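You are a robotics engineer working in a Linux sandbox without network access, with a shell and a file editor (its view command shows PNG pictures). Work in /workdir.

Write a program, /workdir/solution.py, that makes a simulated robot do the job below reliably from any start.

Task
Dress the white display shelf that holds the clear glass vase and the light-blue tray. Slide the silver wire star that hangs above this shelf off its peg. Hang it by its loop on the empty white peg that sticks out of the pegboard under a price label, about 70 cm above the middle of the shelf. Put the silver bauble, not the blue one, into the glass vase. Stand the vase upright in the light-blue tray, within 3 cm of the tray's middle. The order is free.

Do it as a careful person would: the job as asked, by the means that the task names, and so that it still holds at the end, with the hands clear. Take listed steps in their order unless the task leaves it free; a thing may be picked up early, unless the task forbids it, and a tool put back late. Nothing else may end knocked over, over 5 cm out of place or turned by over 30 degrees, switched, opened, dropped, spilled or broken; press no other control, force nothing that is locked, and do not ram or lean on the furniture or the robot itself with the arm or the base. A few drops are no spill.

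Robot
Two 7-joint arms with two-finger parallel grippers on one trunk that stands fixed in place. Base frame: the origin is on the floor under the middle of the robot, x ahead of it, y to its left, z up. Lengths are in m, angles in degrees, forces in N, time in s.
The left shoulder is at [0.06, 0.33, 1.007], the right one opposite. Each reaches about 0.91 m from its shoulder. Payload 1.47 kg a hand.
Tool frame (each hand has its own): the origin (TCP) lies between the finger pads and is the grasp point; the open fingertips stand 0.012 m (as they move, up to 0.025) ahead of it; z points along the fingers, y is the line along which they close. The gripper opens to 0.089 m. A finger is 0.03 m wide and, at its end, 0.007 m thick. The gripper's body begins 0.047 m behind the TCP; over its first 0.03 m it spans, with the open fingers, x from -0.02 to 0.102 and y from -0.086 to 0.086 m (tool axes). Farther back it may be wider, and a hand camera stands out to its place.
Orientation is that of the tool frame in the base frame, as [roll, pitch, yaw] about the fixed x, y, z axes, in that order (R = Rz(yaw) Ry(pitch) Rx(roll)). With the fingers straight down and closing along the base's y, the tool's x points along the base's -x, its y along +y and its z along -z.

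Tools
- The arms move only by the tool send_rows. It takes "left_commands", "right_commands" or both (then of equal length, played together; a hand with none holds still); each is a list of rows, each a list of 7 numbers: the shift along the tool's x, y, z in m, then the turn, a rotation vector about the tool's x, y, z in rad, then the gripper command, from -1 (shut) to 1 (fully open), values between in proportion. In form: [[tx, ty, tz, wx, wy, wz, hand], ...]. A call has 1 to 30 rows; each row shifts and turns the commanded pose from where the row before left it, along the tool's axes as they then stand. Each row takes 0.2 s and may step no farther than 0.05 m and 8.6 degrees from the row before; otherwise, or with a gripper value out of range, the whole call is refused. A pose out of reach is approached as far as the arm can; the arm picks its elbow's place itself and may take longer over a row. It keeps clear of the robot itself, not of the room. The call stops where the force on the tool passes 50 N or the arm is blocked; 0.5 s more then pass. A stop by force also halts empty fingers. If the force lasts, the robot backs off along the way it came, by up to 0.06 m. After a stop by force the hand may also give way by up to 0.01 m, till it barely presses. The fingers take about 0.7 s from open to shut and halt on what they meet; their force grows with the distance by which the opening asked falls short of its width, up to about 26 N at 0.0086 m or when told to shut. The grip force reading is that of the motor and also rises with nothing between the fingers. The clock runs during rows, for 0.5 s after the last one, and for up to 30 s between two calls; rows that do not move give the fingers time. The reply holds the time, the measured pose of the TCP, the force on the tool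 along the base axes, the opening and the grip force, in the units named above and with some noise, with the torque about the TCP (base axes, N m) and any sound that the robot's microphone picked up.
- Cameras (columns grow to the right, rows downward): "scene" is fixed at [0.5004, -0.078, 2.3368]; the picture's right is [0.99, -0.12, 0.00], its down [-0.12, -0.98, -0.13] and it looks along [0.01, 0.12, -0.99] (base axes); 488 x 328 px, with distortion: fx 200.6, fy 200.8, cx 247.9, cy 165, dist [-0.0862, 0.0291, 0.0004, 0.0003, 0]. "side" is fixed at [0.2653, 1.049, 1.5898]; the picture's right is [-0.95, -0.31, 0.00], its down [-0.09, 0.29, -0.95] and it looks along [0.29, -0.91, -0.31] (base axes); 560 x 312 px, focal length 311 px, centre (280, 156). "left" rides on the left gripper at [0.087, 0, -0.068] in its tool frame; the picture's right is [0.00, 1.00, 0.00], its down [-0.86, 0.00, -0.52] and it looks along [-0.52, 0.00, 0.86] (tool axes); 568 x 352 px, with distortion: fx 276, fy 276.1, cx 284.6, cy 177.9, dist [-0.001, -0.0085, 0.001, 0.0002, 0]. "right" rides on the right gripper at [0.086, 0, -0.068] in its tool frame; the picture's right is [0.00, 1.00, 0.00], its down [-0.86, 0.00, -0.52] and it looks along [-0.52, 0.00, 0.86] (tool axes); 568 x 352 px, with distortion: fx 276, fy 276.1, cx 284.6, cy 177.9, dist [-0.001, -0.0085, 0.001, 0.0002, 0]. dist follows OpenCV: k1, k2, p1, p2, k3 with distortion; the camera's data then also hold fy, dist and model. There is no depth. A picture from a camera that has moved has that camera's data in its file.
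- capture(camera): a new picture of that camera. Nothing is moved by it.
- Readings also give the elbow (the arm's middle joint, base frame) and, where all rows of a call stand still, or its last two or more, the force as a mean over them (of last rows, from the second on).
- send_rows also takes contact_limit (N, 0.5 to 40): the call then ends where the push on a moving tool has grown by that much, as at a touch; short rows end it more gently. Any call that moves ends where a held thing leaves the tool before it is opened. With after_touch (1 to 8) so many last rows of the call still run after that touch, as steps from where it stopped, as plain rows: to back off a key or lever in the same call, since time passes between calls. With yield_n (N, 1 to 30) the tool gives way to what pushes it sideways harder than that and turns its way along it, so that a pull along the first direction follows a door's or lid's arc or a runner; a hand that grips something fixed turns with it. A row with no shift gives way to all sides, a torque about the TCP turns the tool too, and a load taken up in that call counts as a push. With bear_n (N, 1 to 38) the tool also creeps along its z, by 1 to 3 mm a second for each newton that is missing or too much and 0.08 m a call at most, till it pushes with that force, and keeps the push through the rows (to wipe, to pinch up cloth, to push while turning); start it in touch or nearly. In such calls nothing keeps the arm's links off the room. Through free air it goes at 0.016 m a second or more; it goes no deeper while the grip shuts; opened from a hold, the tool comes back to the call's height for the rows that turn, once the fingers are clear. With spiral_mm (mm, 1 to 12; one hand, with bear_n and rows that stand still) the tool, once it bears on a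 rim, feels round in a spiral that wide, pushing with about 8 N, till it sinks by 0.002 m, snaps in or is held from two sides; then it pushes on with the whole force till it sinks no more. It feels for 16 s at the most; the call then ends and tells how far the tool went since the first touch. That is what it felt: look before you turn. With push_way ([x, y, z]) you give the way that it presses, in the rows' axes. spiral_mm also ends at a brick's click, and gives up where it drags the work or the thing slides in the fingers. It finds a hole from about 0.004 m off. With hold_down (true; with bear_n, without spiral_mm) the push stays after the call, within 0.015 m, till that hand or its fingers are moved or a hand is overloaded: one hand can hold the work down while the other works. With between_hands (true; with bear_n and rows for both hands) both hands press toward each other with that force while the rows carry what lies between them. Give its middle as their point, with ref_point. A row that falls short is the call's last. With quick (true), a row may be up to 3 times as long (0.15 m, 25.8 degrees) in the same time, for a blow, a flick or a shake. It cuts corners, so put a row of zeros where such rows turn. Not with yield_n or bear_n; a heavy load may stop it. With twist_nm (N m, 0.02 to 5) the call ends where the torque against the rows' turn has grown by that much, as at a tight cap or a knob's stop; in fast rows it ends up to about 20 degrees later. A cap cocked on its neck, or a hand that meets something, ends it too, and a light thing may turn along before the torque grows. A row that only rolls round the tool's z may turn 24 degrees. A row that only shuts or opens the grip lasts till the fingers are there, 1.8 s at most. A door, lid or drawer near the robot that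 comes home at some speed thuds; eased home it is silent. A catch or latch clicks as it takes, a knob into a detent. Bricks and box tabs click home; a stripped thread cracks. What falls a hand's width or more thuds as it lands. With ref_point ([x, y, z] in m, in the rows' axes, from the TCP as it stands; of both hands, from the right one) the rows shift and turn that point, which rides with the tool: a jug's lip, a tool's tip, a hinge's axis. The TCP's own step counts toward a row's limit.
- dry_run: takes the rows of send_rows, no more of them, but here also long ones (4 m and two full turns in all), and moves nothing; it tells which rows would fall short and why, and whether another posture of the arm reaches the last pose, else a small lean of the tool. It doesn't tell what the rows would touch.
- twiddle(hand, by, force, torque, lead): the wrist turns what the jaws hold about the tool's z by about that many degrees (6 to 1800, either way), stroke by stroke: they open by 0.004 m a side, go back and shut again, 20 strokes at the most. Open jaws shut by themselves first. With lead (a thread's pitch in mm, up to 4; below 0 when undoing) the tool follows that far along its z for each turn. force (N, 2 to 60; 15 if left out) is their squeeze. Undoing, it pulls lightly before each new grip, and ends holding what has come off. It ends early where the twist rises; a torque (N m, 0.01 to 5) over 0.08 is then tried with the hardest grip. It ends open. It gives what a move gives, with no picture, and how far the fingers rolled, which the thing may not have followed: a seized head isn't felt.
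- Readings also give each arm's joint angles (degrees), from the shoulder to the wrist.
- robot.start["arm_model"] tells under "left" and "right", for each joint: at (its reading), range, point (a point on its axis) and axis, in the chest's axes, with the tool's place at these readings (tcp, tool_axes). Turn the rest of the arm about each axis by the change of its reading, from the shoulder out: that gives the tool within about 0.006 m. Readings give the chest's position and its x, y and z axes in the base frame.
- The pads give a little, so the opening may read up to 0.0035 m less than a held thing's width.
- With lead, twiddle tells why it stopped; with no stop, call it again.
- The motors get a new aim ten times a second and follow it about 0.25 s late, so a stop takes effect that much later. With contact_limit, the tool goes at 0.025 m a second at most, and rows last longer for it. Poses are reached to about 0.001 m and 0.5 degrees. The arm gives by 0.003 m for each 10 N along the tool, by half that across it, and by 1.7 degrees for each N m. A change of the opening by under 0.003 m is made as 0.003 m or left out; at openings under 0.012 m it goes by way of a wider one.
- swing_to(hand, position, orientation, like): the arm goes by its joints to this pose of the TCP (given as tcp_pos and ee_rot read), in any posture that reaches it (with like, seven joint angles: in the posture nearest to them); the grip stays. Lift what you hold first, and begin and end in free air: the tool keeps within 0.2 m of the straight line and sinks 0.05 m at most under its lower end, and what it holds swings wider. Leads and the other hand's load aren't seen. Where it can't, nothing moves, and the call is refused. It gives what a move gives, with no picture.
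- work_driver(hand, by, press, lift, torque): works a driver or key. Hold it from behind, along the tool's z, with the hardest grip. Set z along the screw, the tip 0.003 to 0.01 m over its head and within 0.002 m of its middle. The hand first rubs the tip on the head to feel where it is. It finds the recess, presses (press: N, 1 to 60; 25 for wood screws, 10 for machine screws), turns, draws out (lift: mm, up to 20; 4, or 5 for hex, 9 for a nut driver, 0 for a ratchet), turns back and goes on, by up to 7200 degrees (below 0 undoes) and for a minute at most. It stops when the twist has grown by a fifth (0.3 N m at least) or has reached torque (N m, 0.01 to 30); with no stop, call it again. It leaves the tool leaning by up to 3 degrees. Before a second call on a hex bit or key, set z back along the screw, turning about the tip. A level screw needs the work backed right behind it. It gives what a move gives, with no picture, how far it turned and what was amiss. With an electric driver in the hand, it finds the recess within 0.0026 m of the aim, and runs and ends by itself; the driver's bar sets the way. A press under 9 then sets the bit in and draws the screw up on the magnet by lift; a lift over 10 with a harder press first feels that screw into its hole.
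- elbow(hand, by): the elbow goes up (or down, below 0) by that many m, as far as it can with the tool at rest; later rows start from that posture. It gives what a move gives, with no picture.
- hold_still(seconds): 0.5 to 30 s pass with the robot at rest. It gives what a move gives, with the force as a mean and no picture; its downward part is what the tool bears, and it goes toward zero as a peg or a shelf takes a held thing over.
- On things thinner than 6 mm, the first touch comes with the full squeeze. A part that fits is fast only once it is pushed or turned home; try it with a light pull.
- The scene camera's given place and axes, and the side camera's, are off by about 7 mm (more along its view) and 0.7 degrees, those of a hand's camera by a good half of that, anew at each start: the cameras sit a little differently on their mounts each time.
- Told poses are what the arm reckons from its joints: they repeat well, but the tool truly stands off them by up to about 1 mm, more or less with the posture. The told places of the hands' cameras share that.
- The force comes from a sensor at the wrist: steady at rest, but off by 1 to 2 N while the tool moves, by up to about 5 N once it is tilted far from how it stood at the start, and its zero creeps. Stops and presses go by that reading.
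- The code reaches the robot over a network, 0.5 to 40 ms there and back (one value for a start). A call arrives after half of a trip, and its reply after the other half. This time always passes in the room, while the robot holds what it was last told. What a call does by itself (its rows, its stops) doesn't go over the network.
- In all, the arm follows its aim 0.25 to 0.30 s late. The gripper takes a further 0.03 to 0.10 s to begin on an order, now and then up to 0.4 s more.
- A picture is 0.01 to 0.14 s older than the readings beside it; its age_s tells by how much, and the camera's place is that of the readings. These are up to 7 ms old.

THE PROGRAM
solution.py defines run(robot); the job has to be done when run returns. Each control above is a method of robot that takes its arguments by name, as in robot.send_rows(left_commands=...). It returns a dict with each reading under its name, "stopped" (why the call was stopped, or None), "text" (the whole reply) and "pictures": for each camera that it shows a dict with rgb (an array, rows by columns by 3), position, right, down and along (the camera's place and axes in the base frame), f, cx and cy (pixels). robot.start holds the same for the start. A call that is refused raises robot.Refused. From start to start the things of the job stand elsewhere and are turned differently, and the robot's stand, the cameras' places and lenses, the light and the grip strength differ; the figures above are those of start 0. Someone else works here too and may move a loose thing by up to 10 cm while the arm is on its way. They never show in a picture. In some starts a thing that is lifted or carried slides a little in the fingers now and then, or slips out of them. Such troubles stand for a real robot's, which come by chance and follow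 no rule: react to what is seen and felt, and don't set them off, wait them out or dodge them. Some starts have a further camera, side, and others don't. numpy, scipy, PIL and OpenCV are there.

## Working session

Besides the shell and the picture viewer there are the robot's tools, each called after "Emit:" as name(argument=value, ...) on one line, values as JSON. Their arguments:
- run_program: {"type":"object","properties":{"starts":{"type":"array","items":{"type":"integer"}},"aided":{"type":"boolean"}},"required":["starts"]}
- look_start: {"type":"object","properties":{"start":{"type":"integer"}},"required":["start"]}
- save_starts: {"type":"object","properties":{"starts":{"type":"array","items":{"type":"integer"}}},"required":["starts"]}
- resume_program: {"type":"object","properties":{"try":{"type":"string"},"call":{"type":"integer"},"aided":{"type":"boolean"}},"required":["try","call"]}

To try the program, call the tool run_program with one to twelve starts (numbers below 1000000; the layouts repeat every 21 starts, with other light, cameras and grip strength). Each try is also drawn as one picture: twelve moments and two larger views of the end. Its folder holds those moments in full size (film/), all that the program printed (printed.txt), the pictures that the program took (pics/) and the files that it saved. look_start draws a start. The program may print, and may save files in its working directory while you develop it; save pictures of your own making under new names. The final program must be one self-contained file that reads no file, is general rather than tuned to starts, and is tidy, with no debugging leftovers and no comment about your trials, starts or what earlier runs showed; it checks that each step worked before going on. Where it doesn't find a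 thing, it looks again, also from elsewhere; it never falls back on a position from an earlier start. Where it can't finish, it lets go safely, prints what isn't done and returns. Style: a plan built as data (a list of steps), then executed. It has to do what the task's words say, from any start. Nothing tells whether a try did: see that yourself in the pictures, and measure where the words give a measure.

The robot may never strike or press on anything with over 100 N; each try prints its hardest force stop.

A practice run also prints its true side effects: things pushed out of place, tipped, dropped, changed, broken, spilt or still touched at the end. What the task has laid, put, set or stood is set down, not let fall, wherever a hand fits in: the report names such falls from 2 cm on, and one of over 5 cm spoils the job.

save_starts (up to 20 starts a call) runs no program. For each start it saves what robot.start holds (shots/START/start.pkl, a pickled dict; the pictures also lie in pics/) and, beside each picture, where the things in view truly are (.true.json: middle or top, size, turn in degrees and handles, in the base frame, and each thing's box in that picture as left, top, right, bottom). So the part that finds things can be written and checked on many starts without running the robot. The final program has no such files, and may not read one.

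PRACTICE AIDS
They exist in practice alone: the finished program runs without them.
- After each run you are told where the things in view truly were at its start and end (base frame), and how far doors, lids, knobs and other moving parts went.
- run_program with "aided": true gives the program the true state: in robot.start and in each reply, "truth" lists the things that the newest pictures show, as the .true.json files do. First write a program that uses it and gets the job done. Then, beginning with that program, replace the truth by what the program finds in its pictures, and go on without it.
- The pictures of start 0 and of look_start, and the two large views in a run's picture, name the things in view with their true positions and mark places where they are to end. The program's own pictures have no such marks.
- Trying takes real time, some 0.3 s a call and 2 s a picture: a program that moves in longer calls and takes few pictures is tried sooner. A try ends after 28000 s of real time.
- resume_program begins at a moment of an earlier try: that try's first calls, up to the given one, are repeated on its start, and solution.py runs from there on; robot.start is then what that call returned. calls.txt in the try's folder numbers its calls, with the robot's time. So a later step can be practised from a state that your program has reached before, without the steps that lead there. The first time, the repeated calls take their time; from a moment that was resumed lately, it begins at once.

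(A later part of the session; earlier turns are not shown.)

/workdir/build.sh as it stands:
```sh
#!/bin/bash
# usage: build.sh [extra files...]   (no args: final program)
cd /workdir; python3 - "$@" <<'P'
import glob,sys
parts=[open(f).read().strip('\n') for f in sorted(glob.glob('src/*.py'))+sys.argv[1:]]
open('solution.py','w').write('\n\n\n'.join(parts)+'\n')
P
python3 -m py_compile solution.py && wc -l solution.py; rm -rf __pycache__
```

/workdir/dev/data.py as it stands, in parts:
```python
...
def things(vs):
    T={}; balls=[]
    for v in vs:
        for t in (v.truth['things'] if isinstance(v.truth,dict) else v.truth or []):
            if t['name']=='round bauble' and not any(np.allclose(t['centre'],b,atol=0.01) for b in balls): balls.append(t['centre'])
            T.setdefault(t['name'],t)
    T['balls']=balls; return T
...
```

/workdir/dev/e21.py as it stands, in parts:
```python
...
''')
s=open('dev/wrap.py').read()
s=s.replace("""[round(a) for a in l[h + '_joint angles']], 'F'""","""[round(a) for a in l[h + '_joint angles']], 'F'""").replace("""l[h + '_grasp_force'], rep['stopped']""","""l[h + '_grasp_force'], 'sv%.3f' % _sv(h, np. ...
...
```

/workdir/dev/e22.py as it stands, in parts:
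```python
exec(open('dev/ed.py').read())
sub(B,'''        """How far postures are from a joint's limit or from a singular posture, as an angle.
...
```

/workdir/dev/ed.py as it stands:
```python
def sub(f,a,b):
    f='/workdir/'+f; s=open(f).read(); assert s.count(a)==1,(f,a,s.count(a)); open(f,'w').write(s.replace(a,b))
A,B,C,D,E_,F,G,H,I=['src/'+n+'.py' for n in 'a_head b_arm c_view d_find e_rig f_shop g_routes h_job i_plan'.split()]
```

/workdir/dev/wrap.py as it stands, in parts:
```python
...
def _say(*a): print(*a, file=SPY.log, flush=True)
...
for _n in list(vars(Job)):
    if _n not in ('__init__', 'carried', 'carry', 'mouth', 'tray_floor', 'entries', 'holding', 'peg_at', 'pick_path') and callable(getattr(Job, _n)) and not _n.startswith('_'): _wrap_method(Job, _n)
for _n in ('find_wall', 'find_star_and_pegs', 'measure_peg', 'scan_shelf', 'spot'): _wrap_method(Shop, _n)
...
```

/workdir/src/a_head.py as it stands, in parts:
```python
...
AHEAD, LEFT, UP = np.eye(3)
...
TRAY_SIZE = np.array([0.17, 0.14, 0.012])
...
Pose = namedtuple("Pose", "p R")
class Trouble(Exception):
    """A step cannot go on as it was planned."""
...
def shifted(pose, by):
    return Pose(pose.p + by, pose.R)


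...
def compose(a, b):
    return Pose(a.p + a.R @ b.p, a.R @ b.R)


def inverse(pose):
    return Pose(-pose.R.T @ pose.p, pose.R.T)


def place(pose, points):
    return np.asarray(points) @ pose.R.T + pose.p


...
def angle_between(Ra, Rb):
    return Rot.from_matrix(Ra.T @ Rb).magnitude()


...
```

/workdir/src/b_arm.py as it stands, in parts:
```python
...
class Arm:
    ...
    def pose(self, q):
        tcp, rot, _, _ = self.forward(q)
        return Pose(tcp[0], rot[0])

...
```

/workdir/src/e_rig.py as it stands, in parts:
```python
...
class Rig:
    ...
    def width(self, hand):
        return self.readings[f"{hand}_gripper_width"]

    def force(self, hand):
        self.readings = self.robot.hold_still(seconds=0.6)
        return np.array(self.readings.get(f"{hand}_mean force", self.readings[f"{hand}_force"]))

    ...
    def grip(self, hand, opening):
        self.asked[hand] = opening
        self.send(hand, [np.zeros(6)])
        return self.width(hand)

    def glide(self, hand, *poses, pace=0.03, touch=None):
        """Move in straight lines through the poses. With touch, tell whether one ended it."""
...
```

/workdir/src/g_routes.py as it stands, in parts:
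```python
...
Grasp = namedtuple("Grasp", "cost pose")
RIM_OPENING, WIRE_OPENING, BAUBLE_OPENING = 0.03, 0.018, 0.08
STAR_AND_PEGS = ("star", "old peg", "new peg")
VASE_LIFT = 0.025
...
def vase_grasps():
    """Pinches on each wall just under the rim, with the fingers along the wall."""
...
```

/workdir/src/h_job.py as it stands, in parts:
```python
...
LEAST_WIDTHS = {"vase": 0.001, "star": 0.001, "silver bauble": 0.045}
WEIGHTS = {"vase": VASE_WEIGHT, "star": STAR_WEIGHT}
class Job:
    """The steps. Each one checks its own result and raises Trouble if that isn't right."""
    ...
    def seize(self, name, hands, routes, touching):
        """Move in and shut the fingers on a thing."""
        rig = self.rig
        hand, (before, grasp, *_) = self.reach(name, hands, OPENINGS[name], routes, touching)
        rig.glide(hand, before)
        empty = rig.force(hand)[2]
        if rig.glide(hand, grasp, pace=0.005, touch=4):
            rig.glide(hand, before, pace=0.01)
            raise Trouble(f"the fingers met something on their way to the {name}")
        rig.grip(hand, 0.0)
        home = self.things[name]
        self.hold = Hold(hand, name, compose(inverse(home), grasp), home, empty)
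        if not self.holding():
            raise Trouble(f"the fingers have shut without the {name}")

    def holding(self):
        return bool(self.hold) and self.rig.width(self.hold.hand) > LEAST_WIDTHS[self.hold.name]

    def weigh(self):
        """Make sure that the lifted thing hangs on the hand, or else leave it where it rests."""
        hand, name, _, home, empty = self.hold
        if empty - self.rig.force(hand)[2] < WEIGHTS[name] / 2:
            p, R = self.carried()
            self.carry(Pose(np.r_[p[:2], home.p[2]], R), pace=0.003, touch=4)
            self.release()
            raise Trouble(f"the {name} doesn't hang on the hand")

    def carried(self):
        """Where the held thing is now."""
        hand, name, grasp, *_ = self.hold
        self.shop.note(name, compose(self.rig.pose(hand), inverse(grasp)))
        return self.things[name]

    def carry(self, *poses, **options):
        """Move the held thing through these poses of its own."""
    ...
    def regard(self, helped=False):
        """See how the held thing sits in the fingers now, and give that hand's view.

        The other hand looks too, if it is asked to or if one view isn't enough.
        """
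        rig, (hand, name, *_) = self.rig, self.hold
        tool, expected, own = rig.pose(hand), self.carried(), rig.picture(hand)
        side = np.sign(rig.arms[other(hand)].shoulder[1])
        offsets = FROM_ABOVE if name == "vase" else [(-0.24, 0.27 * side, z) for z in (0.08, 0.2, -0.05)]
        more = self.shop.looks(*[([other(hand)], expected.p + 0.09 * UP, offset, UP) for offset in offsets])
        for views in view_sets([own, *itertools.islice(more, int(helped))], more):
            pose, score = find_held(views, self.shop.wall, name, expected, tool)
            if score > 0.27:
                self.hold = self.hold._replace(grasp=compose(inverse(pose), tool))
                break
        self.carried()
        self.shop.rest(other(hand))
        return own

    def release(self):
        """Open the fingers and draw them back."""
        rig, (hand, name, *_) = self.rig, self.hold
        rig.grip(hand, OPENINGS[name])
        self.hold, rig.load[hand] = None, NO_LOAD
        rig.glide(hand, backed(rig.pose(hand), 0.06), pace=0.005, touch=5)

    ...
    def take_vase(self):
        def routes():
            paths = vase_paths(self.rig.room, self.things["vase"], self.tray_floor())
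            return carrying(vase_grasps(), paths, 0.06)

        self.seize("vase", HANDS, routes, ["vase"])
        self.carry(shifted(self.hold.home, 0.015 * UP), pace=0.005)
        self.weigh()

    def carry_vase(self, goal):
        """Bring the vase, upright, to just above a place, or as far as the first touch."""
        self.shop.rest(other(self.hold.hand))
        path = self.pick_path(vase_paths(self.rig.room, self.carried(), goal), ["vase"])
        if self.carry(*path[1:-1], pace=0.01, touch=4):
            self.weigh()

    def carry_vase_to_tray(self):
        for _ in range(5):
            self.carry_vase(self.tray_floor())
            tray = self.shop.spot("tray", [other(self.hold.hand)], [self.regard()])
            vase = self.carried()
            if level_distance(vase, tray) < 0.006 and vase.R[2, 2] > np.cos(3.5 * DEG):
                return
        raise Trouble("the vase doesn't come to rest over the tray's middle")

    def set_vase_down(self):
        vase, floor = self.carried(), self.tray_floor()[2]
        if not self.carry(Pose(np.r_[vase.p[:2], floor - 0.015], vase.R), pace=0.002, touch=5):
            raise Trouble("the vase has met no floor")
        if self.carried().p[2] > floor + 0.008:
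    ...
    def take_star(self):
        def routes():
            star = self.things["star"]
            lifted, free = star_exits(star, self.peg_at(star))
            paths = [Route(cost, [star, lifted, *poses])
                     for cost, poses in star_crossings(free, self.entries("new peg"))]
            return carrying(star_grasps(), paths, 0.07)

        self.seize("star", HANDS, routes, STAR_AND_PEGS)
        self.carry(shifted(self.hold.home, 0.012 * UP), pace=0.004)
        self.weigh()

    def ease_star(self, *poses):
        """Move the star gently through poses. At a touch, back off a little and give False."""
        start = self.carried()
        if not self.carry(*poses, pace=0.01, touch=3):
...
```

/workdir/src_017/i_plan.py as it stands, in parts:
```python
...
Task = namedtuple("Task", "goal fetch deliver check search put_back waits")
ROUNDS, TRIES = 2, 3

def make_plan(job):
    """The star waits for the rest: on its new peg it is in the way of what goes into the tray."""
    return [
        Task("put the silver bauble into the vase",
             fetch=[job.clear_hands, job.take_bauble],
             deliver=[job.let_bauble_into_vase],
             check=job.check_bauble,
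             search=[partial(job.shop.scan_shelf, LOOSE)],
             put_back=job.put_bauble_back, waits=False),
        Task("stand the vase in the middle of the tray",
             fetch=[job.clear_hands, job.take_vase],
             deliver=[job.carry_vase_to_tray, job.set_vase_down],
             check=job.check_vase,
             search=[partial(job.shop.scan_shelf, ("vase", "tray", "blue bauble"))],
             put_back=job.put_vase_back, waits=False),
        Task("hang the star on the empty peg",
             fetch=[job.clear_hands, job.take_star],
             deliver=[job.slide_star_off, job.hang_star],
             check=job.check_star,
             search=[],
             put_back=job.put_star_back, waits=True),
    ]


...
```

```bash
cd /workdir && cat > dev/e23.py <<'E'
exec(open('dev/ed.py').read())
s=open(H).read()
a=s.index('    def holding(self)'); b=s.index('    def carried(self)')
s=s[:a]+'''    def holding(self):
        return bool(self.hold) and self.rig.width(self.hold.hand) > LEAST_WIDTHS[self.hold.name]

    def check_hold(self):
        if not self.holding():
            raise Trouble(f"the {self.hold.name} isn't between the fingers")

    def hangs(self):
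        """Whether the held thing's weight is on the hand."""
        hand, name, _, _, empty = self.hold
        weight = empty - self.rig.force(hand)[2]
        self.check_hold()
        return weight > WEIGHTS[name] / 2

    def believe(self, pose):
        """Take the held thing to be at this pose now."""
        self.hold = self.hold._replace(grasp=compose(inverse(pose), self.rig.pose(self.hold.hand)))

'''+s[b:]
open(H,'w').write(s)
sub(H,'''        if not self.holding():
            raise Trouble(f"the fingers have shut without the {name}")
''','''        self.check_hold()
''')
sub(H,'''        if not self.holding():
            raise Trouble(f"the {name} has slipped out of the fingers")
''','''        self.check_hold()
''')
sub(H,'''        hand, name, grasp, *_ = self.hold
        touched =''','''        hand, _, grasp, *_ = self.hold
        touched =''')
sub(H,'''        if not self.holding():
            raise Trouble("the bauble has slipped out of the fingers")
''','''        self.check_hold()
''')
sub(H,'''                self.hold = self.hold._replace(grasp=compose(inverse(pose), tool))
''','''                self.believe(pose)
''')
sub(H,'''        self.carry(shifted(self.hold.home, 0.015 * UP), pace=0.005)
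        self.weigh()
''','''        self.carry(shifted(self.hold.home, 0.015 * UP), pace=0.005)

    def secure_vase(self):
        """Make sure that the vase hangs on the hand, and take it deeper if it has slid down.

        The fingers stay round its wall meanwhile, for it may have come to rest on the tray's rim.
        """
        rig, hand = self.rig, self.hold.hand
        for _ in range(4):
            if self.hangs():
                return
            p, R = self.carried()
            self.believe(Pose(np.r_[p[:2], self.shop.wall.shelf + TRAY_SIZE[2] / 2], R))
            self.regard()
            vase = self.carried()
            deeper = min(vase_grasps(), key=lambda grasp: angle_between(grasp.pose.R, self.hold.grasp.R))
            rig.grip(hand, LOOSE_GRIP)
            rig.glide(hand, compose(vase, deeper.pose), pace=0.003, touch=4)
            rig.grip(hand, 0.0)
            self.believe(vase)
            self.carry(shifted(vase, 0.015 * UP), pace=0.005)
        raise Trouble("the vase doesn't come up with the hand")
''')
sub(H,'''touch=4):
            self.weigh()
''','''touch=4):
            self.secure_vase()
''')
sub(H,'''        for _ in range(5):
            self.carry_vase(''','''        for _ in range(6):
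            self.carry_vase(''')
sub(H,'''        self.carry(shifted(self.hold.home, 0.012 * UP), pace=0.004)
        self.weigh()
''','''        self.carry(shifted(self.hold.home, 0.012 * UP), pace=0.004)
        if not self.hangs():
            self.carry(self.hold.home, pace=0.003, touch=4)
            self.release()
            raise Trouble("the star hasn't come up with the hand")
''')
sub(G,'''RIM_OPENING, WIRE_OPENING, BAUBLE_OPENING = 0.03, 0.018, 0.08
''','''RIM_OPENING, WIRE_OPENING, BAUBLE_OPENING, LOOSE_GRIP = 0.03, 0.018, 0.08, 0.014
''')
sub(I,'deliver=[job.carry_vase_to_tray,','deliver=[job.secure_vase, job.carry_vase_to_tray,')
sub(I,'ROUNDS, TRIES = 2, 3','ROUNDS, TRIES = 2, 4')
s=open('dev/wrap.py').read().replace("'holding', 'peg_at'","'holding', 'check_hold', 'believe', 'hangs', 'peg_at'"); open('dev/wrap.py','w').write(s)
E
python3 dev/e23.py && cat > dev/x_slip.py <<'E'
# forced slip of the vase over the tray's rim; the star is left out
_make_plan = make_plan
def make_plan(job): return _make_plan(job)[:2]
_carry = Job.carry
def _slip_carry(self, *poses, **o):
    if self.hold.name == 'vase' and o.get('pace') == 0.01 and not getattr(self, 'slipped', 0):
        self.slipped = 1; tray = self.things['tray']
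        want = np.random.default_rng(int(abs(tray.p[1]) * 1e5)).uniform(-0.03, 0.045)
        a, b = poses[0], poses[-1]
        for k in np.linspace(0, 1, 400):
            p = a.p + k * (b.p - a.p); out = (np.abs(place(inverse(tray), p))[:2] - TRAY_SIZE[:2] / 2).max()
            if out < want: break
        R = a.R @ Rot.from_rotvec(k * Rot.from_matrix(a.R.T @ b.R).as_rotvec()).as_matrix()
        _carry(self, a, Pose(p, R), **o); print('forced slip, middle %.0f mm outside the rim' % (1000 * out)); _say('FORCED SLIP', out)
        self.rig.grip(self.hold.hand, 0.012); self.rig.grip(self.hold.hand, 0.0); self.carried(); self.check_hold(); return True
    return _carry(self, *poses, **o)
Job.carry = _slip_carry
E
./build.sh dev/x_slip.py dev/wrap.py
```

```text
1947 solution.py
```

Emit:
run_program(starts=[0,1,7,9,10,12,15,17])

```text
start 0: the program ran to its end; ended at 240 s after 102 calls; force stops 0; side effects: none; picture: runs/024_start0/film.png
truly, at the start (base frame, m): wire star middle [0.596, 0.384, 1.275], turned -90.0 degrees; picture peg top [0.69, -0.011, 1.458], turned -90.0 degrees; round bauble middle [0.59, 0.142, 0.797], turned 109.0 degrees; vase top [0.557, -0.455, 0.772], turned 169.0 degrees; faceted glass vase middle [0.557, -0.455, 0.904], turned 169.0 degrees; weighing tray floor top [0.599, -0.022, 0.762], turned 7.0 degrees
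truly, at the end (base frame, m): wire star middle [0.596, 0.384, 1.275], turned -90.0 degrees; picture peg top [0.69, -0.011, 1.458], turned -90.0 degrees; round bauble middle [0.61, -0.031, 0.81], turned -121.0 degrees; vase top [0.592, -0.02, 0.774], turned -92.0 degrees; faceted glass vase middle [0.591, -0.019, 0.906], turned -92.0 degrees; weighing tray floor top [0.599, -0.022, 0.762], turned 7.0 degrees; small glitter penguin middle [0.624, -0.663, 1.138], turned -60.0 degrees; small glitter penguin middle [0.691, -0.814, 1.138], turned -80.0 degrees
forced slip, middle -29 mm outside the rim
Trouble: the vase doesn't come to rest over the tray's middle.
calls 102 shots 34 clock 240.4 real 305 cpu 59

start 1: the program ran to its end; ended at 216 s after 87 calls; force stops 0; side effects: none; picture: runs/024_start1/film.png
truly, at the start (base frame, m): wire star middle [0.596, 0.334, 1.275], turned -90.0 degrees; picture peg top [0.69, -0.061, 1.458], turned -90.0 degrees; round bauble middle [0.669, -0.094, 0.797], turned 9.0 degrees; vase top [0.601, -0.467, 0.772], turned -91.0 degrees; faceted glass vase middle [0.601, -0.467, 0.904], turned -91.0 degrees; weighing tray floor top [0.684, -0.247, 0.762], turned -162.0 degrees
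truly, at the end (base frame, m): wire star middle [0.596, 0.334, 1.275], turned -90.0 degrees; picture peg top [0.69, -0.061, 1.458], turned -90.0 degrees; round bauble middle [0.697, -0.234, 0.811], turned -70.0 degrees; vase top [0.685, -0.248, 0.774], turned -92.0 degrees; faceted glass vase middle [0.686, -0.248, 0.906], turned -92.0 degrees; weighing tray floor top [0.684, -0.247, 0.762], turned -162.0 degrees; small glitter penguin middle [0.624, -0.713, 1.138], turned -60.0 degrees
forced slip, middle 13 mm outside the rim
calls 87 shots 27 clock 215.7 real 276 cpu 49

start 7: the program ran to its end; ended at 221 s after 86 calls; force stops 0; side effects: none; picture: runs/024_start7/film.png
truly, at the start (base frame, m): wire star middle [0.546, 0.434, 1.275], turned -90.0 degrees; picture peg top [0.64, 0.039, 1.458], turned -90.0 degrees; round bauble middle [0.61, 0.271, 0.797], turned 80.0 degrees; vase top [0.554, -0.289, 0.772], turned -102.0 degrees; faceted glass vase middle [0.554, -0.289, 0.904], turned -102.0 degrees; weighing tray floor top [0.503, 0.068, 0.762], turned 173.0 degrees; small glitter penguin middle [0.574, -0.613, 1.138], turned -60.0 degrees
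truly, at the end (base frame, m): wire star middle [0.546, 0.434, 1.275], turned -90.0 degrees; picture peg top [0.64, 0.039, 1.458], turned -90.0 degrees; round bauble middle [0.489, 0.079, 0.81], turned 76.0 degrees; vase top [0.505, 0.07, 0.774], turned -100.0 degrees; faceted glass vase middle [0.505, 0.07, 0.906], turned -100.0 degrees; weighing tray floor top [0.503, 0.068, 0.762], turned 173.0 degrees; small glitter penguin middle [0.574, -0.613, 1.138], turned -60.0 degrees; small glitter penguin middle [0.641, -0.764, 1.138], turned -80.0 degrees
forced slip, middle 38 mm outside the rim
calls 86 shots 26 clock 221.0 real 270 cpu 48

start 9: the program ran to its end; ended at 208 s after 87 calls; force stops 0; side effects: none; picture: runs/024_start9/film.png
truly, at the start (base frame, m): wire star middle [0.546, 0.384, 1.275], turned -90.0 degrees; picture peg top [0.64, -0.011, 1.458], turned -90.0 degrees; round bauble middle [0.541, 0.05, 0.797], turned 19.0 degrees; vase top [0.554, -0.375, 0.772], turned -179.0 degrees; faceted glass vase middle [0.554, -0.375, 0.904], turned -179.0 degrees; weighing tray floor top [0.5, -0.147, 0.762], turned 173.0 degrees; small glitter penguin middle [0.574, -0.663, 1.138], turned -60.0 degrees
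truly, at the end (base frame, m): wire star middle [0.546, 0.384, 1.275], turned -90.0 degrees; picture peg top [0.64, -0.011, 1.458], turned -90.0 degrees; round bauble middle [0.478, -0.143, 0.809], turned -133.0 degrees; vase top [0.499, -0.146, 0.774], turned -178.0 degrees; faceted glass vase middle [0.499, -0.146, 0.906], turned -178.0 degrees; weighing tray floor top [0.5, -0.147, 0.762], turned 173.0 degrees; small glitter penguin middle [0.574, -0.663, 1.138], turned -60.0 degrees
forced slip, middle -22 mm outside the rim
calls 87 shots 26 clock 208.2 real 252 cpu 47

start 10: the program ran to its end; ended at 220 s after 90 calls; force stops 0; side effects: none; picture: runs/024_start10/film.png
truly, at the start (base frame, m): wire star middle [0.496, 0.334, 1.275], turned -90.0 degrees; picture peg top [0.59, -0.061, 1.458], turned -90.0 degrees; round bauble middle [0.56, -0.113, 0.797], turned 85.0 degrees; vase top [0.462, -0.501, 0.772], turned -68.0 degrees; faceted glass vase middle [0.462, -0.501, 0.904], turned -68.0 degrees; weighing tray floor top [0.605, -0.295, 0.762], turned 2.0 degrees; small glitter penguin middle [0.524, -0.713, 1.138], turned -60.0 degrees
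truly, at the end (base frame, m): wire star middle [0.496, 0.334, 1.275], turned -90.0 degrees; picture peg top [0.59, -0.061, 1.458], turned -90.0 degrees; round bauble middle [0.616, -0.276, 0.811], turned 87.0 degrees; vase top [0.604, -0.295, 0.774], turned -65.0 degrees; faceted glass vase middle [0.604, -0.295, 0.906], turned -65.0 degrees; weighing tray floor top [0.605, -0.295, 0.762], turned 1.0 degrees; small glitter penguin middle [0.524, -0.713, 1.138], turned -60.0 degrees
forced slip, middle -16 mm outside the rim
calls 90 shots 27 clock 220.2 real 261 cpu 47

start 12: the program ran to its end; ended at 667 s after 205 calls; force stops 0; side effects: none; picture: runs/024_start12/film.png
truly, at the start (base frame, m): wire star middle [0.696, 0.434, 1.275], turned -90.0 degrees; picture peg top [0.79, 0.039, 1.458], turned -90.0 degrees; round bauble middle [0.752, 0.138, 0.797], turned -128.0 degrees; vase top [0.766, -0.384, 0.772], turned -26.0 degrees; faceted glass vase middle [0.766, -0.384, 0.904], turned -26.0 degrees; weighing tray floor top [0.735, -0.178, 0.762], turned -156.0 degrees
truly, at the end (base frame, m): wire star middle [0.696, 0.434, 1.275], turned -90.0 degrees; picture peg top [0.79, 0.039, 1.458], turned -90.0 degrees; round bauble middle [0.729, -0.188, 0.811], turned 176.0 degrees; vase top [0.752, -0.204, 0.78], turned -28.0 degrees; faceted glass vase middle [0.743, -0.189, 0.911], turned -28.0 degrees; weighing tray floor top [0.735, -0.178, 0.762], turned -156.0 degrees; small glitter penguin middle [0.724, -0.613, 1.138], turned -60.0 degrees
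forced slip, middle 31 mm outside the rim
Trouble: there is no free way for the vase.
Trouble: there is no free way for the vase.
Trouble: there is no free way for the vase.
Trouble: there is no free way for the vase.
Trouble: there is no free way for the vase.
Trouble: the vase isn't to be seen.
Trouble: the vase hasn't been found.
Trouble: the vase hasn't been found.
Trouble: the vase isn't to be seen.
Trouble: no hand can get at the vase.
Trouble: the vase isn't to be seen.
Trouble: no hand can get at the vase.
Trouble: the vase isn't to be seen.
Not done: stand the vase in the middle of the tray.
calls 205 shots 78 clock 667.1 real 783 cpu 269

start 15: the program ran to its end; ended at 214 s after 89 calls; force stops 0; side effects: none; picture: runs/024_start15/film.png
truly, at the start (base frame, m): wire star middle [0.546, 0.384, 1.275], turned -90.0 degrees; picture peg top [0.64, -0.011, 1.458], turned -90.0 degrees; round bauble middle [0.627, -0.069, 0.797], turned -54.0 degrees; vase top [0.581, -0.467, 0.772], turned 87.0 degrees; faceted glass vase middle [0.581, -0.467, 0.904], turned 87.0 degrees; weighing tray floor top [0.582, -0.267, 0.762], turned 155.0 degrees; small glitter penguin middle [0.574, -0.663, 1.138], turned -60.0 degrees
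truly, at the end (base frame, m): wire star middle [0.546, 0.384, 1.275], turned -90.0 degrees; picture peg top [0.64, -0.011, 1.458], turned -90.0 degrees; round bauble middle [0.58, -0.252, 0.811], turned -140.0 degrees; vase top [0.58, -0.272, 0.774], turned 87.0 degrees; faceted glass vase middle [0.58, -0.272, 0.906], turned 87.0 degrees; weighing tray floor top [0.582, -0.267, 0.762], turned 155.0 degrees; small glitter penguin middle [0.574, -0.663, 1.138], turned -60.0 degrees; small glitter penguin middle [0.641, -0.814, 1.138], turned -80.0 degrees
forced slip, middle 23 mm outside the rim
calls 89 shots 27 clock 214.0 real 264 cpu 47

start 17: the program ran to its end; ended at 1234 s after 322 calls; force stops 0; side effects: vase tipped; vase was dropped, not set down; picture: runs/024_start17/film.png
truly, at the start (base frame, m): wire star middle [0.596, 0.434, 1.275], turned -90.0 degrees; picture peg top [0.69, 0.039, 1.458], turned -90.0 degrees; round bauble middle [0.637, 0.029, 0.797], turned 119.0 degrees; vase top [0.648, -0.402, 0.772], turned -17.0 degrees; faceted glass vase middle [0.648, -0.402, 0.904], turned -17.0 degrees; weighing tray floor top [0.633, -0.163, 0.762], turned -20.0 degrees; small glitter penguin middle [0.624, -0.613, 1.138], turned -60.0 degrees
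truly, at the end (base frame, m): wire star middle [0.596, 0.434, 1.275], turned -90.0 degrees; picture peg top [0.69, 0.039, 1.458], turned -90.0 degrees; round bauble middle [0.705, 0.033, 0.79], turned 17.0 degrees; vase top [0.723, -0.155, 0.822], turned 10.0 degrees; faceted glass vase middle [0.7, -0.024, 0.826], turned 10.0 degrees; weighing tray floor top [0.633, -0.163, 0.762], turned -19.0 degrees; small glitter penguin middle [0.624, -0.613, 1.138], turned -60.0 degrees; small glitter penguin middle [0.691, -0.764, 1.138], turned -80.0 degrees
forced slip, middle 41 mm outside the rim
Trouble: the vase isn't between the fingers.
Trouble: the vase hasn't been found.
Trouble: the vase hasn't been found.
Trouble: the vase hasn't been found.
Trouble: the vase hasn't been found.
Trouble: the vase hasn't been found.
Trouble: the vase hasn't been found.
Trouble: the vase hasn't been found.
Trouble: the vase hasn't been found.
Trouble: the vase isn't to be seen.
Trouble: the vase isn't to be seen.
Trouble: the vase hasn't been found.
Trouble: the vase hasn't been found.
Trouble: the vase isn't to be seen.
Trouble: the vase isn't to be seen.
Trouble: the vase hasn't been found.
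Not done: stand the vase in the middle of the tray.
calls 322 shots 134 clock 1234.2 real 1591 cpu 625
```

```bash
cd /workdir && ls && wc -l src/* && cat build.sh && cat src/h_job.py
```

```text
build.sh
dev
pics
runs
shots
solution.py
src
src_015
src_017
start0
tab.py
v
  133 src/a_head.py
  150 src/b_arm.py
  190 src/c_view.py
  351 src/d_find.py
  255 src/e_rig.py
  196 src/f_shop.py
  134 src/g_routes.py
  341 src/h_job.py
   67 src/i_plan.py
 1817 total
#!/bin/bash
# usage: build.sh [extra files...]   (no args: final program)
cd /workdir; python3 - "$@" <<'P'
import glob,sys
parts=[open(f).read().strip('\n') for f in sorted(glob.glob('src/*.py'))+sys.argv[1:]]
open('solution.py','w').write('\n\n\n'.join(parts)+'\n')
P
python3 -m py_compile solution.py && wc -l solution.py; rm -rf __pycache__
# ---------------------------------------------------------------- the steps of the job

# What a hand holds, how, where it came from, and the upward force on that hand while it was empty.
Hold = namedtuple("Hold", "hand name grasp home empty")
OPENINGS = {"vase": RIM_OPENING, "star": WIRE_OPENING, "silver bauble": BAUBLE_OPENING}
LEAST_WIDTHS = {"vase": 0.001, "star": 0.001, "silver bauble": 0.045}
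WEIGHTS = {"vase": VASE_WEIGHT, "star": STAR_WEIGHT}


class Job:
    """The steps. Each one checks its own result and raises Trouble if that isn't right."""

    def __init__(self, robot):
        self.rig = Rig(robot)
        self.shop = Shop(self.rig)
        self.things = self.shop.things
        self.hold = None

    # Taking and carrying.

    def clear_hands(self):
        for hand in HANDS:
            self.shop.rest(hand)
            if self.rig.asked[hand] < WIDE_OPEN:
                self.rig.grip(hand, WIDE_OPEN)

    def reach(self, name, hands, opening, routes, touching):
        """Bring a hand in front of a thing, following the thing if it was moved meanwhile."""
        rig = self.rig
        for _ in range(4):
            choice = rig.choose_among(hands, routes(), touching=touching, opening=opening)
            if not choice:
                for hand in hands:
                    self.shop.rest(hand)
                choice = rig.choose_among(hands, routes(), touching=touching, opening=opening)
            if not choice:
                raise Trouble(f"no hand can get at the {name}")
            hand = choice.hand
            if opening is not None:
                rig.grip(hand, opening)
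            rig.travel(choice)
            self.shop.spot(name, [other(hand)], [rig.picture(hand)])
            self.shop.rest(other(hand))
            poses = rig.go_on(hand, routes(), touching)
            if poses:
                return hand, poses
        raise Trouble(f"the {name} isn't where the hand comes for it")

    def seize(self, name, hands, routes, touching):
        """Move in and shut the fingers on a thing."""
        rig = self.rig
        hand, (before, grasp, *_) = self.reach(name, hands, OPENINGS[name], routes, touching)
        rig.glide(hand, before)
        empty = rig.force(hand)[2]
        if rig.glide(hand, grasp, pace=0.005, touch=4):
            rig.glide(hand, before, pace=0.01)
            raise Trouble(f"the fingers met something on their way to the {name}")
        rig.grip(hand, 0.0)
        home = self.things[name]
        self.hold = Hold(hand, name, compose(inverse(home), grasp), home, empty)
        self.check_hold()

    def holding(self):
        return bool(self.hold) and self.rig.width(self.hold.hand) > LEAST_WIDTHS[self.hold.name]

    def check_hold(self):
        if not self.holding():
            raise Trouble(f"the {self.hold.name} isn't between the fingers")

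    def hangs(self):
        """Whether the held thing's weight is on the hand."""
        hand, name, _, _, empty = self.hold
        weight = empty - self.rig.force(hand)[2]
        self.check_hold()
        return weight > WEIGHTS[name] / 2

    def believe(self, pose):
        """Take the held thing to be at this pose now."""
        self.hold = self.hold._replace(grasp=compose(inverse(pose), self.rig.pose(self.hold.hand)))

    def carried(self):
        """Where the held thing is now."""
        hand, name, grasp, *_ = self.hold
        self.shop.note(name, compose(self.rig.pose(hand), inverse(grasp)))
        return self.things[name]

    def carry(self, *poses, **options):
        """Move the held thing through these poses of its own."""
        hand, _, grasp, *_ = self.hold
        touched = self.rig.glide(hand, *[compose(pose, grasp) for pose in poses], **options)
        self.carried()
        self.check_hold()
        return touched

    def pick_path(self, paths, touching):
        """The best of the held thing's paths that the arm can follow from where it is."""
        hand, name, grasp, *_ = self.hold
        routes = [Route(cost, poses[1:]) for cost, poses in carrying([Grasp(0, grasp)], paths, 0.06)]
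        tools = self.rig.go_on(hand, routes, touching)
        if not tools:
            raise Trouble(f"there is no free way for the {name}")
        return [compose(tool, inverse(grasp)) for tool in tools[:-1]]

    def regard(self, helped=False):
        """See how the held thing sits in the fingers now, and give that hand's view.

        The other hand looks too, if it is asked to or if one view isn't enough.
        """
        rig, (hand, name, *_) = self.rig, self.hold
        tool, expected, own = rig.pose(hand), self.carried(), rig.picture(hand)
        side = np.sign(rig.arms[other(hand)].shoulder[1])
        offsets = FROM_ABOVE if name == "vase" else [(-0.24, 0.27 * side, z) for z in (0.08, 0.2, -0.05)]
        more = self.shop.looks(*[([other(hand)], expected.p + 0.09 * UP, offset, UP) for offset in offsets])
        for views in view_sets([own, *itertools.islice(more, int(helped))], more):
            pose, score = find_held(views, self.shop.wall, name, expected, tool)
            if score > 0.27:
                self.believe(pose)
                break
        self.carried()
        self.shop.rest(other(hand))
        return own

    def release(self):
        """Open the fingers and draw them back."""
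        rig, (hand, name, *_) = self.rig, self.hold
        rig.grip(hand, OPENINGS[name])
        self.hold, rig.load[hand] = None, NO_LOAD
        rig.glide(hand, backed(rig.pose(hand), 0.06), pace=0.005, touch=5)

    # The bauble.

    def mouth(self):
        return self.things["vase"].p + VASE_HEIGHT * UP

    def take_bauble(self):
        rig, name = self.rig, "silver bauble"
        releases = release_routes(self.mouth(), 0.006 * UP, None)
        hands = [hand for hand in HANDS if rig.choose(hand, releases, ["vase"], BAUBLE_OPENING)]
        self.seize(name, hands, lambda: bauble_routes(self.things[name].p), [name])
        hand, _, grasp, home, _ = self.hold
        if abs(rig.width(hand) - 2 * BAUBLE_RADIUS) > 0.004:
            self.release()
            raise Trouble("the bauble isn't well between the fingers")
        self.carry(shifted(home, 0.04 * UP), pace=0.01)
        rig.load[hand] = np.array([[*inverse(grasp).p, BAUBLE_RADIUS + 0.002]])
        self.shop.forget(name)

    def let_bauble_into_vase(self):
        hand, held = self.hold.hand, inverse(self.hold.grasp)
        _, poses = self.reach("vase", [hand], None,
                              lambda: release_routes(self.mouth(), held.p, held.R[:, 2]), ["vase"])
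        if self.rig.glide(hand, *poses, pace=0.005, touch=4):
            self.rig.glide(hand, poses[0], pace=0.01)
            raise Trouble("the hand met the vase")
        self.check_hold()
        self.release()

    def put_bauble_back(self):
        hand, _, grasp, home, _ = self.hold
        tool = compose(home, grasp)
        self.shop.rest(hand)
        choice = self.rig.choose(hand, [Route(0.0, [shifted(tool, 0.04 * UP)])])
        if not choice:
            raise Trouble("there is no free way back for the bauble")
        self.rig.travel(choice)
        self.put_down()

    def look_into_vase(self):
        target = self.things["vase"].p + 0.12 * UP
        views = list(self.shop.looks((HANDS, target, (-0.01, 0.0, 0.36)), (HANDS, target, (-0.09, 0.0, 0.34))))
        self.shop.spot("vase", HANDS, views)
        return views

    def check_bauble(self):
        loose = self.things.get("silver bauble")
        if loose and level_distance(loose, self.things["vase"]) > BAUBLE_RADIUS:
            raise Trouble("the bauble lies on the shelf")
        views = self.look_into_vase()
        vase, tray = self.things["vase"], self.things.get("tray")
        if not shows_bauble(views, vase, on_blue=tray and level_distance(vase, tray) < 0.05):
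            raise Trouble("no bauble shows in the vase")
        self.shop.forget("silver bauble")

    # The vase.

    def tray_floor(self):
        return self.things["tray"].p + TRAY_FLOOR * UP

    def take_vase(self):
        def routes():
            paths = vase_paths(self.rig.room, self.things["vase"], self.tray_floor())
            return carrying(vase_grasps(), paths, 0.06)

        self.seize("vase", HANDS, routes, ["vase"])
        self.carry(shifted(self.hold.home, 0.015 * UP), pace=0.005)

    def secure_vase(self):
        """Make sure that the vase hangs on the hand, and take it deeper if it has slid down.

        The fingers stay round its wall meanwhile, for it may have come to rest on the tray's rim.
        """
        rig, hand = self.rig, self.hold.hand
        for _ in range(4):
            if self.hangs():
                return
            p, R = self.carried()
            self.believe(Pose(np.r_[p[:2], self.shop.wall.shelf + TRAY_SIZE[2] / 2], R))
            self.regard()
            vase = self.carried()
            deeper = min(vase_grasps(), key=lambda grasp: angle_between(grasp.pose.R, self.hold.grasp.R))
            rig.grip(hand, LOOSE_GRIP)
            rig.glide(hand, compose(vase, deeper.pose), pace=0.003, touch=4)
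            rig.grip(hand, 0.0)
            self.believe(vase)
            self.carry(shifted(vase, 0.015 * UP), pace=0.005)
        raise Trouble("the vase doesn't come up with the hand")

    def carry_vase(self, goal):
        """Bring the vase, upright, to just above a place, or as far as the first touch."""
        self.shop.rest(other(self.hold.hand))
        path = self.pick_path(vase_paths(self.rig.room, self.carried(), goal), ["vase"])
        if self.carry(*path[1:-1], pace=0.01, touch=4):
            self.secure_vase()

    def carry_vase_to_tray(self):
        for _ in range(6):
            self.carry_vase(self.tray_floor())
            tray = self.shop.spot("tray", [other(self.hold.hand)], [self.regard()])
            vase = self.carried()
            if level_distance(vase, tray) < 0.006 and vase.R[2, 2] > np.cos(3.5 * DEG):
                return
        raise Trouble("the vase doesn't come to rest over the tray's middle")

    def set_vase_down(self):
        vase, floor = self.carried(), self.tray_floor()[2]
        if not self.carry(Pose(np.r_[vase.p[:2], floor - 0.015], vase.R), pace=0.002, touch=5):
            raise Trouble("the vase has met no floor")
        if self.carried().p[2] > floor + 0.008:
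            raise Trouble("the vase has met something above the tray's floor")
        self.release()

    def put_vase_back(self):
        self.carry_vase(self.hold.home.p)
        self.put_down()

    def check_vase(self):
        tray = self.shop.spot("tray", HANDS, self.look_into_vase())
        if level_distance(self.things["vase"], tray) > 0.02:
            raise Trouble("the vase doesn't stand in the tray's middle")

    # The star.

    def entries(self, peg):
        return star_entries(self.rig.room, self.shop.wall, self.things[peg])

    def peg_at(self, star):
        """The peg that is nearest to the star's loop."""
        loop = place(star, STAR_EYE)
        return min((self.things[name] for name in STAR_AND_PEGS[1:]), key=lambda peg: abs(peg.p - loop)[1])

    def take_star(self):
        def routes():
            star = self.things["star"]
            lifted, free = star_exits(star, self.peg_at(star))
            paths = [Route(cost, [star, lifted, *poses])
                     for cost, poses in star_crossings(free, self.entries("new peg"))]
            return carrying(star_grasps(), paths, 0.07)

        self.seize("star", HANDS, routes, STAR_AND_PEGS)
        self.carry(shifted(self.hold.home, 0.012 * UP), pace=0.004)
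        if not self.hangs():
            self.carry(self.hold.home, pace=0.003, touch=4)
            self.release()
            raise Trouble("the star hasn't come up with the hand")

    def ease_star(self, *poses):
        """Move the star gently through poses. At a touch, back off a little and give False."""
        start = self.carried()
        if not self.carry(*poses, pace=0.01, touch=3):
            return True
        star = self.carried()
        back = start.p - star.p
        self.carry(shifted(star, back * 0.008 / max(np.linalg.norm(back), 0.008)))
        return False

    def slide_star_off(self):
        """Free the star from the peg that it is on or at, if any."""
        touched = False
        for _ in range(4):
            self.regard(helped=touched)
            star = self.carried()
            peg, eye = self.peg_at(star), place(star, STAR_EYE)
            if abs(eye - peg.p)[1] > 0.05 or eye[0] < peg.p[0] + PEG_TIP[0] - 0.015:
                return
            touched = not self.ease_star(*star_exits(star, peg))
        raise Trouble("the star keeps catching on the peg")

    def bring_star_before(self, peg):
        """Take the star to the front of a peg. Gives the poses that thread it on from there."""
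        path = self.pick_path(star_crossings(self.carried(), self.entries(peg)), STAR_AND_PEGS)
        if not self.ease_star(*path[1:4]):
            self.ease_star(shifted(self.carried(), -0.02 * AHEAD))
            raise Trouble("the star has met something on its way")
        return path[4:]

    def hang_star(self, peg="new peg"):
        rig, hand = self.rig, self.hold.hand
        self.bring_star_before(peg)
        self.regard(helped=True)
        *way, seat = self.bring_star_before(peg)
        if not self.ease_star(*way):
            raise Trouble("the star's loop has met the peg")
        free = rig.force(hand)
        for height in np.arange(0.008, -0.012, -0.001):
            self.carry(shifted(seat, height * UP))
            if rig.force(hand)[2] - free[2] > 0.4 * STAR_WEIGHT:
                return self.release()
        raise Trouble("the peg doesn't take the star's weight")

    def put_star_back(self):
        self.slide_star_off()
        self.hang_star("old peg")

    def check_star(self):
        off = place(self.shop.spot("star"), STAR_APEX) - self.things["new peg"].p
        if off[0] < 0 or np.linalg.norm(off[1:]) > 0.012:
            raise Trouble("the star doesn't hang on the empty peg")

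    # After trouble.

    def put_down(self):
        """Lower what the hand holds until it rests on something, and let go of it."""
        tool = self.rig.pose(self.hold.hand)
        lowest = Pose(np.r_[tool.p[:2], self.shop.wall.shelf], tool.R)
        self.rig.glide(self.hold.hand, lowest, pace=0.003, touch=4)
        self.release()

    def let_go_if_lost(self):
        """Take back a hand that has lost its thing."""
        if self.hold and not self.holding():
            self.release()
```

```bash
cd /workdir && cat src/i_plan.py && cat src/g_routes.py
```

```text
# ---------------------------------------------------------------- the plan

Task = namedtuple("Task", "goal fetch deliver check search put_back waits")
ROUNDS, TRIES = 2, 4


def make_plan(job):
    """The star waits for the rest: on its new peg it is in the way of what goes into the tray."""
    return [
        Task("put the silver bauble into the vase",
             fetch=[job.clear_hands, job.take_bauble],
             deliver=[job.let_bauble_into_vase],
             check=job.check_bauble,
             search=[partial(job.shop.scan_shelf, LOOSE)],
             put_back=job.put_bauble_back, waits=False),
        Task("stand the vase in the middle of the tray",
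             fetch=[job.clear_hands, job.take_vase],
             deliver=[job.secure_vase, job.carry_vase_to_tray, job.set_vase_down],
             check=job.check_vase,
             search=[partial(job.shop.scan_shelf, ("vase", "tray", "blue bauble"))],
             put_back=job.put_vase_back, waits=False),
        Task("hang the star on the empty peg",
             fetch=[job.clear_hands, job.take_star],
             deliver=[job.slide_star_off, job.hang_star],
             check=job.check_star,
             search=[],
             put_back=job.put_star_back, waits=True),
    ]


def succeeds(*steps):
    """Run steps until one has trouble, and tell whether all went well."""
    try:
        for step in steps:
            step()
    except Trouble as trouble:
        print(f"Trouble: {trouble}.")
        return False
    return True


def carry_out(job, task):
    """Try a task a few times, and leave nothing in the hands."""
    for _ in range(TRIES):
        if succeeds(*([] if job.hold else task.fetch), *task.deliver, task.check):
            return True
        succeeds(job.let_go_if_lost)
        if not job.hold and succeeds(*task.search, task.check):
            return True
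    for last_resort in (task.put_back, job.put_down):
        if job.hold:
            succeeds(last_resort)
    return False


def run(robot):
    job = Job(robot)
    undone = make_plan(job)
    if succeeds(job.shop.survey):
        for rounds_left in reversed(range(ROUNDS)):
            for task in list(undone):
                waiting = task.waits and rounds_left and len(undone) > 1
                if not waiting and carry_out(job, task):
                    undone.remove(task)
        succeeds(job.clear_hands)
    for task in undone:
        print(f"Not done: {task.goal}.")
# ---------------------------------------------------------------- grasps and paths

Grasp = namedtuple("Grasp", "cost pose")
RIM_OPENING, WIRE_OPENING, BAUBLE_OPENING, LOOSE_GRIP = 0.03, 0.018, 0.08, 0.014
STAR_AND_PEGS = ("star", "old peg", "new peg")
VASE_LIFT = 0.025
VASE_BALLS = np.array([[0, 0, 0.03, 0.062], [0, 0, 0.09, 0.067], [0, 0, 0.15, 0.072],
                       [0, 0, 0.208, 0.076]])


def carrying(grasps, paths, back):
    """Tool routes that take a thing with each grasp along each path, with approach and retreat."""
    routes = []
    for grasp, path in itertools.product(grasps, paths):
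        tools = [compose(pose, grasp.pose) for pose in path.poses]
        routes.append(Route(grasp.cost + path.cost, [backed(tools[0], back), *tools, backed(tools[-1], back)]))
    return routes


def path_gaps(room, points, radii, poses):
    """How near each of a thing's balls comes to an obstacle along a path."""
    stops = [place(pose, points) for pose in poses]
    swept = np.vstack([np.linspace(a, b, 12) for a, b in zip(stops, stops[1:])])
    return room.gaps(swept, radii).min(0)


def vase_grasps():
    """Pinches on each wall just under the rim, with the fingers along the wall."""
    (belly, low), (rim, high) = ((VASE_INSIDE + VASE_OUTSIDE)[1:] / 2) * [np.cos(30 * DEG), 1]
    grasps = []
    for wall, side, tilt in itertools.product(range(6), (-1, 1), (0, -10, 10, -20, 20)):
        out = turn(UP, (30 + 60 * wall) * DEG) @ AHEAD
        down = unit((belly - rim) * out + (low - high) * UP)
        R = frame(down, side * np.cross(UP, out)) @ turn(LEFT, tilt * DEG)
        grasps.append(Grasp((tilt / 10) ** 2, Pose(rim * out + high * UP + 0.008 * down, R)))
    return grasps


def vase_paths(room, start, goal):
    """Ways for the vase, close above the shelf, from a pose to a place, ending turned any way."""
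    room, paths = room.without("vase", "tray", "shelf"), []
    yaw, height = yaw_of(start), goal[2] + VASE_LIFT
    over, above = np.r_[start.p[:2], height], np.r_[goal[:2], height]
    for swerve, rise in [(0, 0), (0.05, 0), (-0.05, 0), (0.1, 0), (-0.1, 0), (0, 0.1)]:
        places = [over + rise * UP, (over + above) / 2 + swerve * AHEAD + rise * UP,
                  above + rise * UP, above, goal]
        gap = path_gaps(room, VASE_BALLS[:, :3], VASE_BALLS[:, 3],
                        [Pose(p, np.eye(3)) for p in places[:3]]).min()
        ends = room.gaps(VASE_BALLS[:, :3] + np.array([over, goal])[:, None], VASE_BALLS[:, 3]).min()
        if gap > min(0.015, ends - 0.002):
            for spin in np.arange(-60, 61, 15) * DEG:
                turns = [turn(UP, yaw + share * spin) for share in (0, 0.5, 1, 1, 1)]
                cost = 10 * abs(swerve) + 80 * rise + abs(spin)
                paths.append(Route(cost, [start, *map(Pose, places, turns)]))
    return paths


def downward_frames():
    """Tool orientations with the fingers pointing down or slantwise down, closing level."""
    frames = []
    for tilt, heading, side in itertools.product((5, 20, 35, 50, 62), range(0, 360, 15), (-1, 1)):
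        level = turn(UP, heading * DEG) @ AHEAD
        frames.append(frame(np.sin(tilt * DEG) * level - np.cos(tilt * DEG) * UP, side * (level + UP)))
    return frames


def bauble_routes(middle):
    """Hand routes that come down on a bauble, grasp it and lift it a little."""
    routes = []
    for R in downward_frames():
        grasp = backed(Pose(middle, R), 0.006)
        routes.append(Route(0.0, [backed(grasp, 0.07), grasp, shifted(grasp, 0.04 * UP)]))
    return routes


def release_routes(mouth, held, cap):
    """Hand routes that bring a bauble down to the vase's mouth, as near as the fingers allow.

    Held is the bauble's middle in the tool frame, and cap the way its cap points there.
    """
    routes, balls = [], np.vstack([hand_balls(2 * BAUBLE_RADIUS), hand_balls(BAUBLE_OPENING)])
    for R in downward_frames():
        lowest = ((balls[:, :3] - held) @ R[2] - balls[:, 3]).min()
        release = Pose(mouth + (0.006 - lowest) * UP - R @ held, R)
        askew = 0 if cap is None else np.arccos(np.clip(R[2] @ cap, -1, 1))
        routes.append(Route((askew / (25 * DEG)) ** 2, [shifted(release, 0.04 * UP), release]))
    return routes


def star_grasps():
    """Pinches on the two upright spokes, best with the camera below, from where it sees the loop."""
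    spoke = turn(AHEAD, STAR_LEAN) @ UP
    return [Grasp(cost, Pose(0.052 * spoke - 0.005 * AHEAD, frame(AHEAD, side * spoke)))
            for cost, side in ((0.0, -1), (3.0, 1))]


def by_the_eye(eye, R):
    """The star's pose with the widest part of its loop at that place."""
    return Pose(eye - R @ STAR_EYE, R)


def star_exits(star, peg):
    """Poses that lift the star on a peg and slide it off, with the peg's tip passing the loop's eye."""
    eye, tip = place(star, STAR_EYE), peg.p + PEG_TIP
    return [by_the_eye(np.r_[x, eye[1], tip[2]], star.R) for x in (eye[0], tip[0] - 0.025)]


def star_entries(room, wall, peg):
    """Paths that thread the star's loop over a peg's tip and let it down, clear of what stands below."""
    room, paths = room.without(*STAR_AND_PEGS), []
    tip, points = peg.p + PEG_TIP, along(star_wires()[:10], 0.01)[0]
    for depth, roll, yaw in itertools.product(np.arange(0.04, wall.x - peg.p[0] - 0.05, 0.02),
                                              (0, -7, 7, -14, 14), (0, -15, 15)):
        R = turn(UP, yaw * DEG) @ turn(AHEAD, roll * DEG)
        seat = peg.p + depth * AHEAD
        poses = [by_the_eye(tip - 0.045 * AHEAD, R), by_the_eye(np.r_[peg.p[:2], tip[2]], R),
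                 by_the_eye(seat + 0.004 * UP, R), by_the_eye(seat, np.eye(3)),
                 Pose(seat - STAR_APEX, np.eye(3))]
        gap = path_gaps(room, points, STAR_WIRE / 2, poses).min()
        cost = 10 * depth + abs(roll) / 10 + abs(yaw) / 10 + 12 * max(0, 1 - gap / 0.03) ** 2
        paths.append(Route(cost, poses))
    return sorted(paths, key=lambda path: path.cost)[:30]


def star_crossings(start, entries):
    """Paths that take the star from in front of one peg across to the start of each entry."""
    paths = []
    for entry, swing in itertools.product(entries, (0, -20, 20, -40)):
        first = entry.poses[0]
        front = np.r_[min(start.p[0], first.p[0]), (start.p[1] + first.p[1]) / 2, start.p[2]]
        above = np.r_[first.p[:2], start.p[2]]
        poses = [start, Pose(front, turn(UP, swing * DEG)), Pose(above, first.R), *entry.poses]
        paths.append(Route(entry.cost + abs(swing) / 30, poses))
    return paths
```

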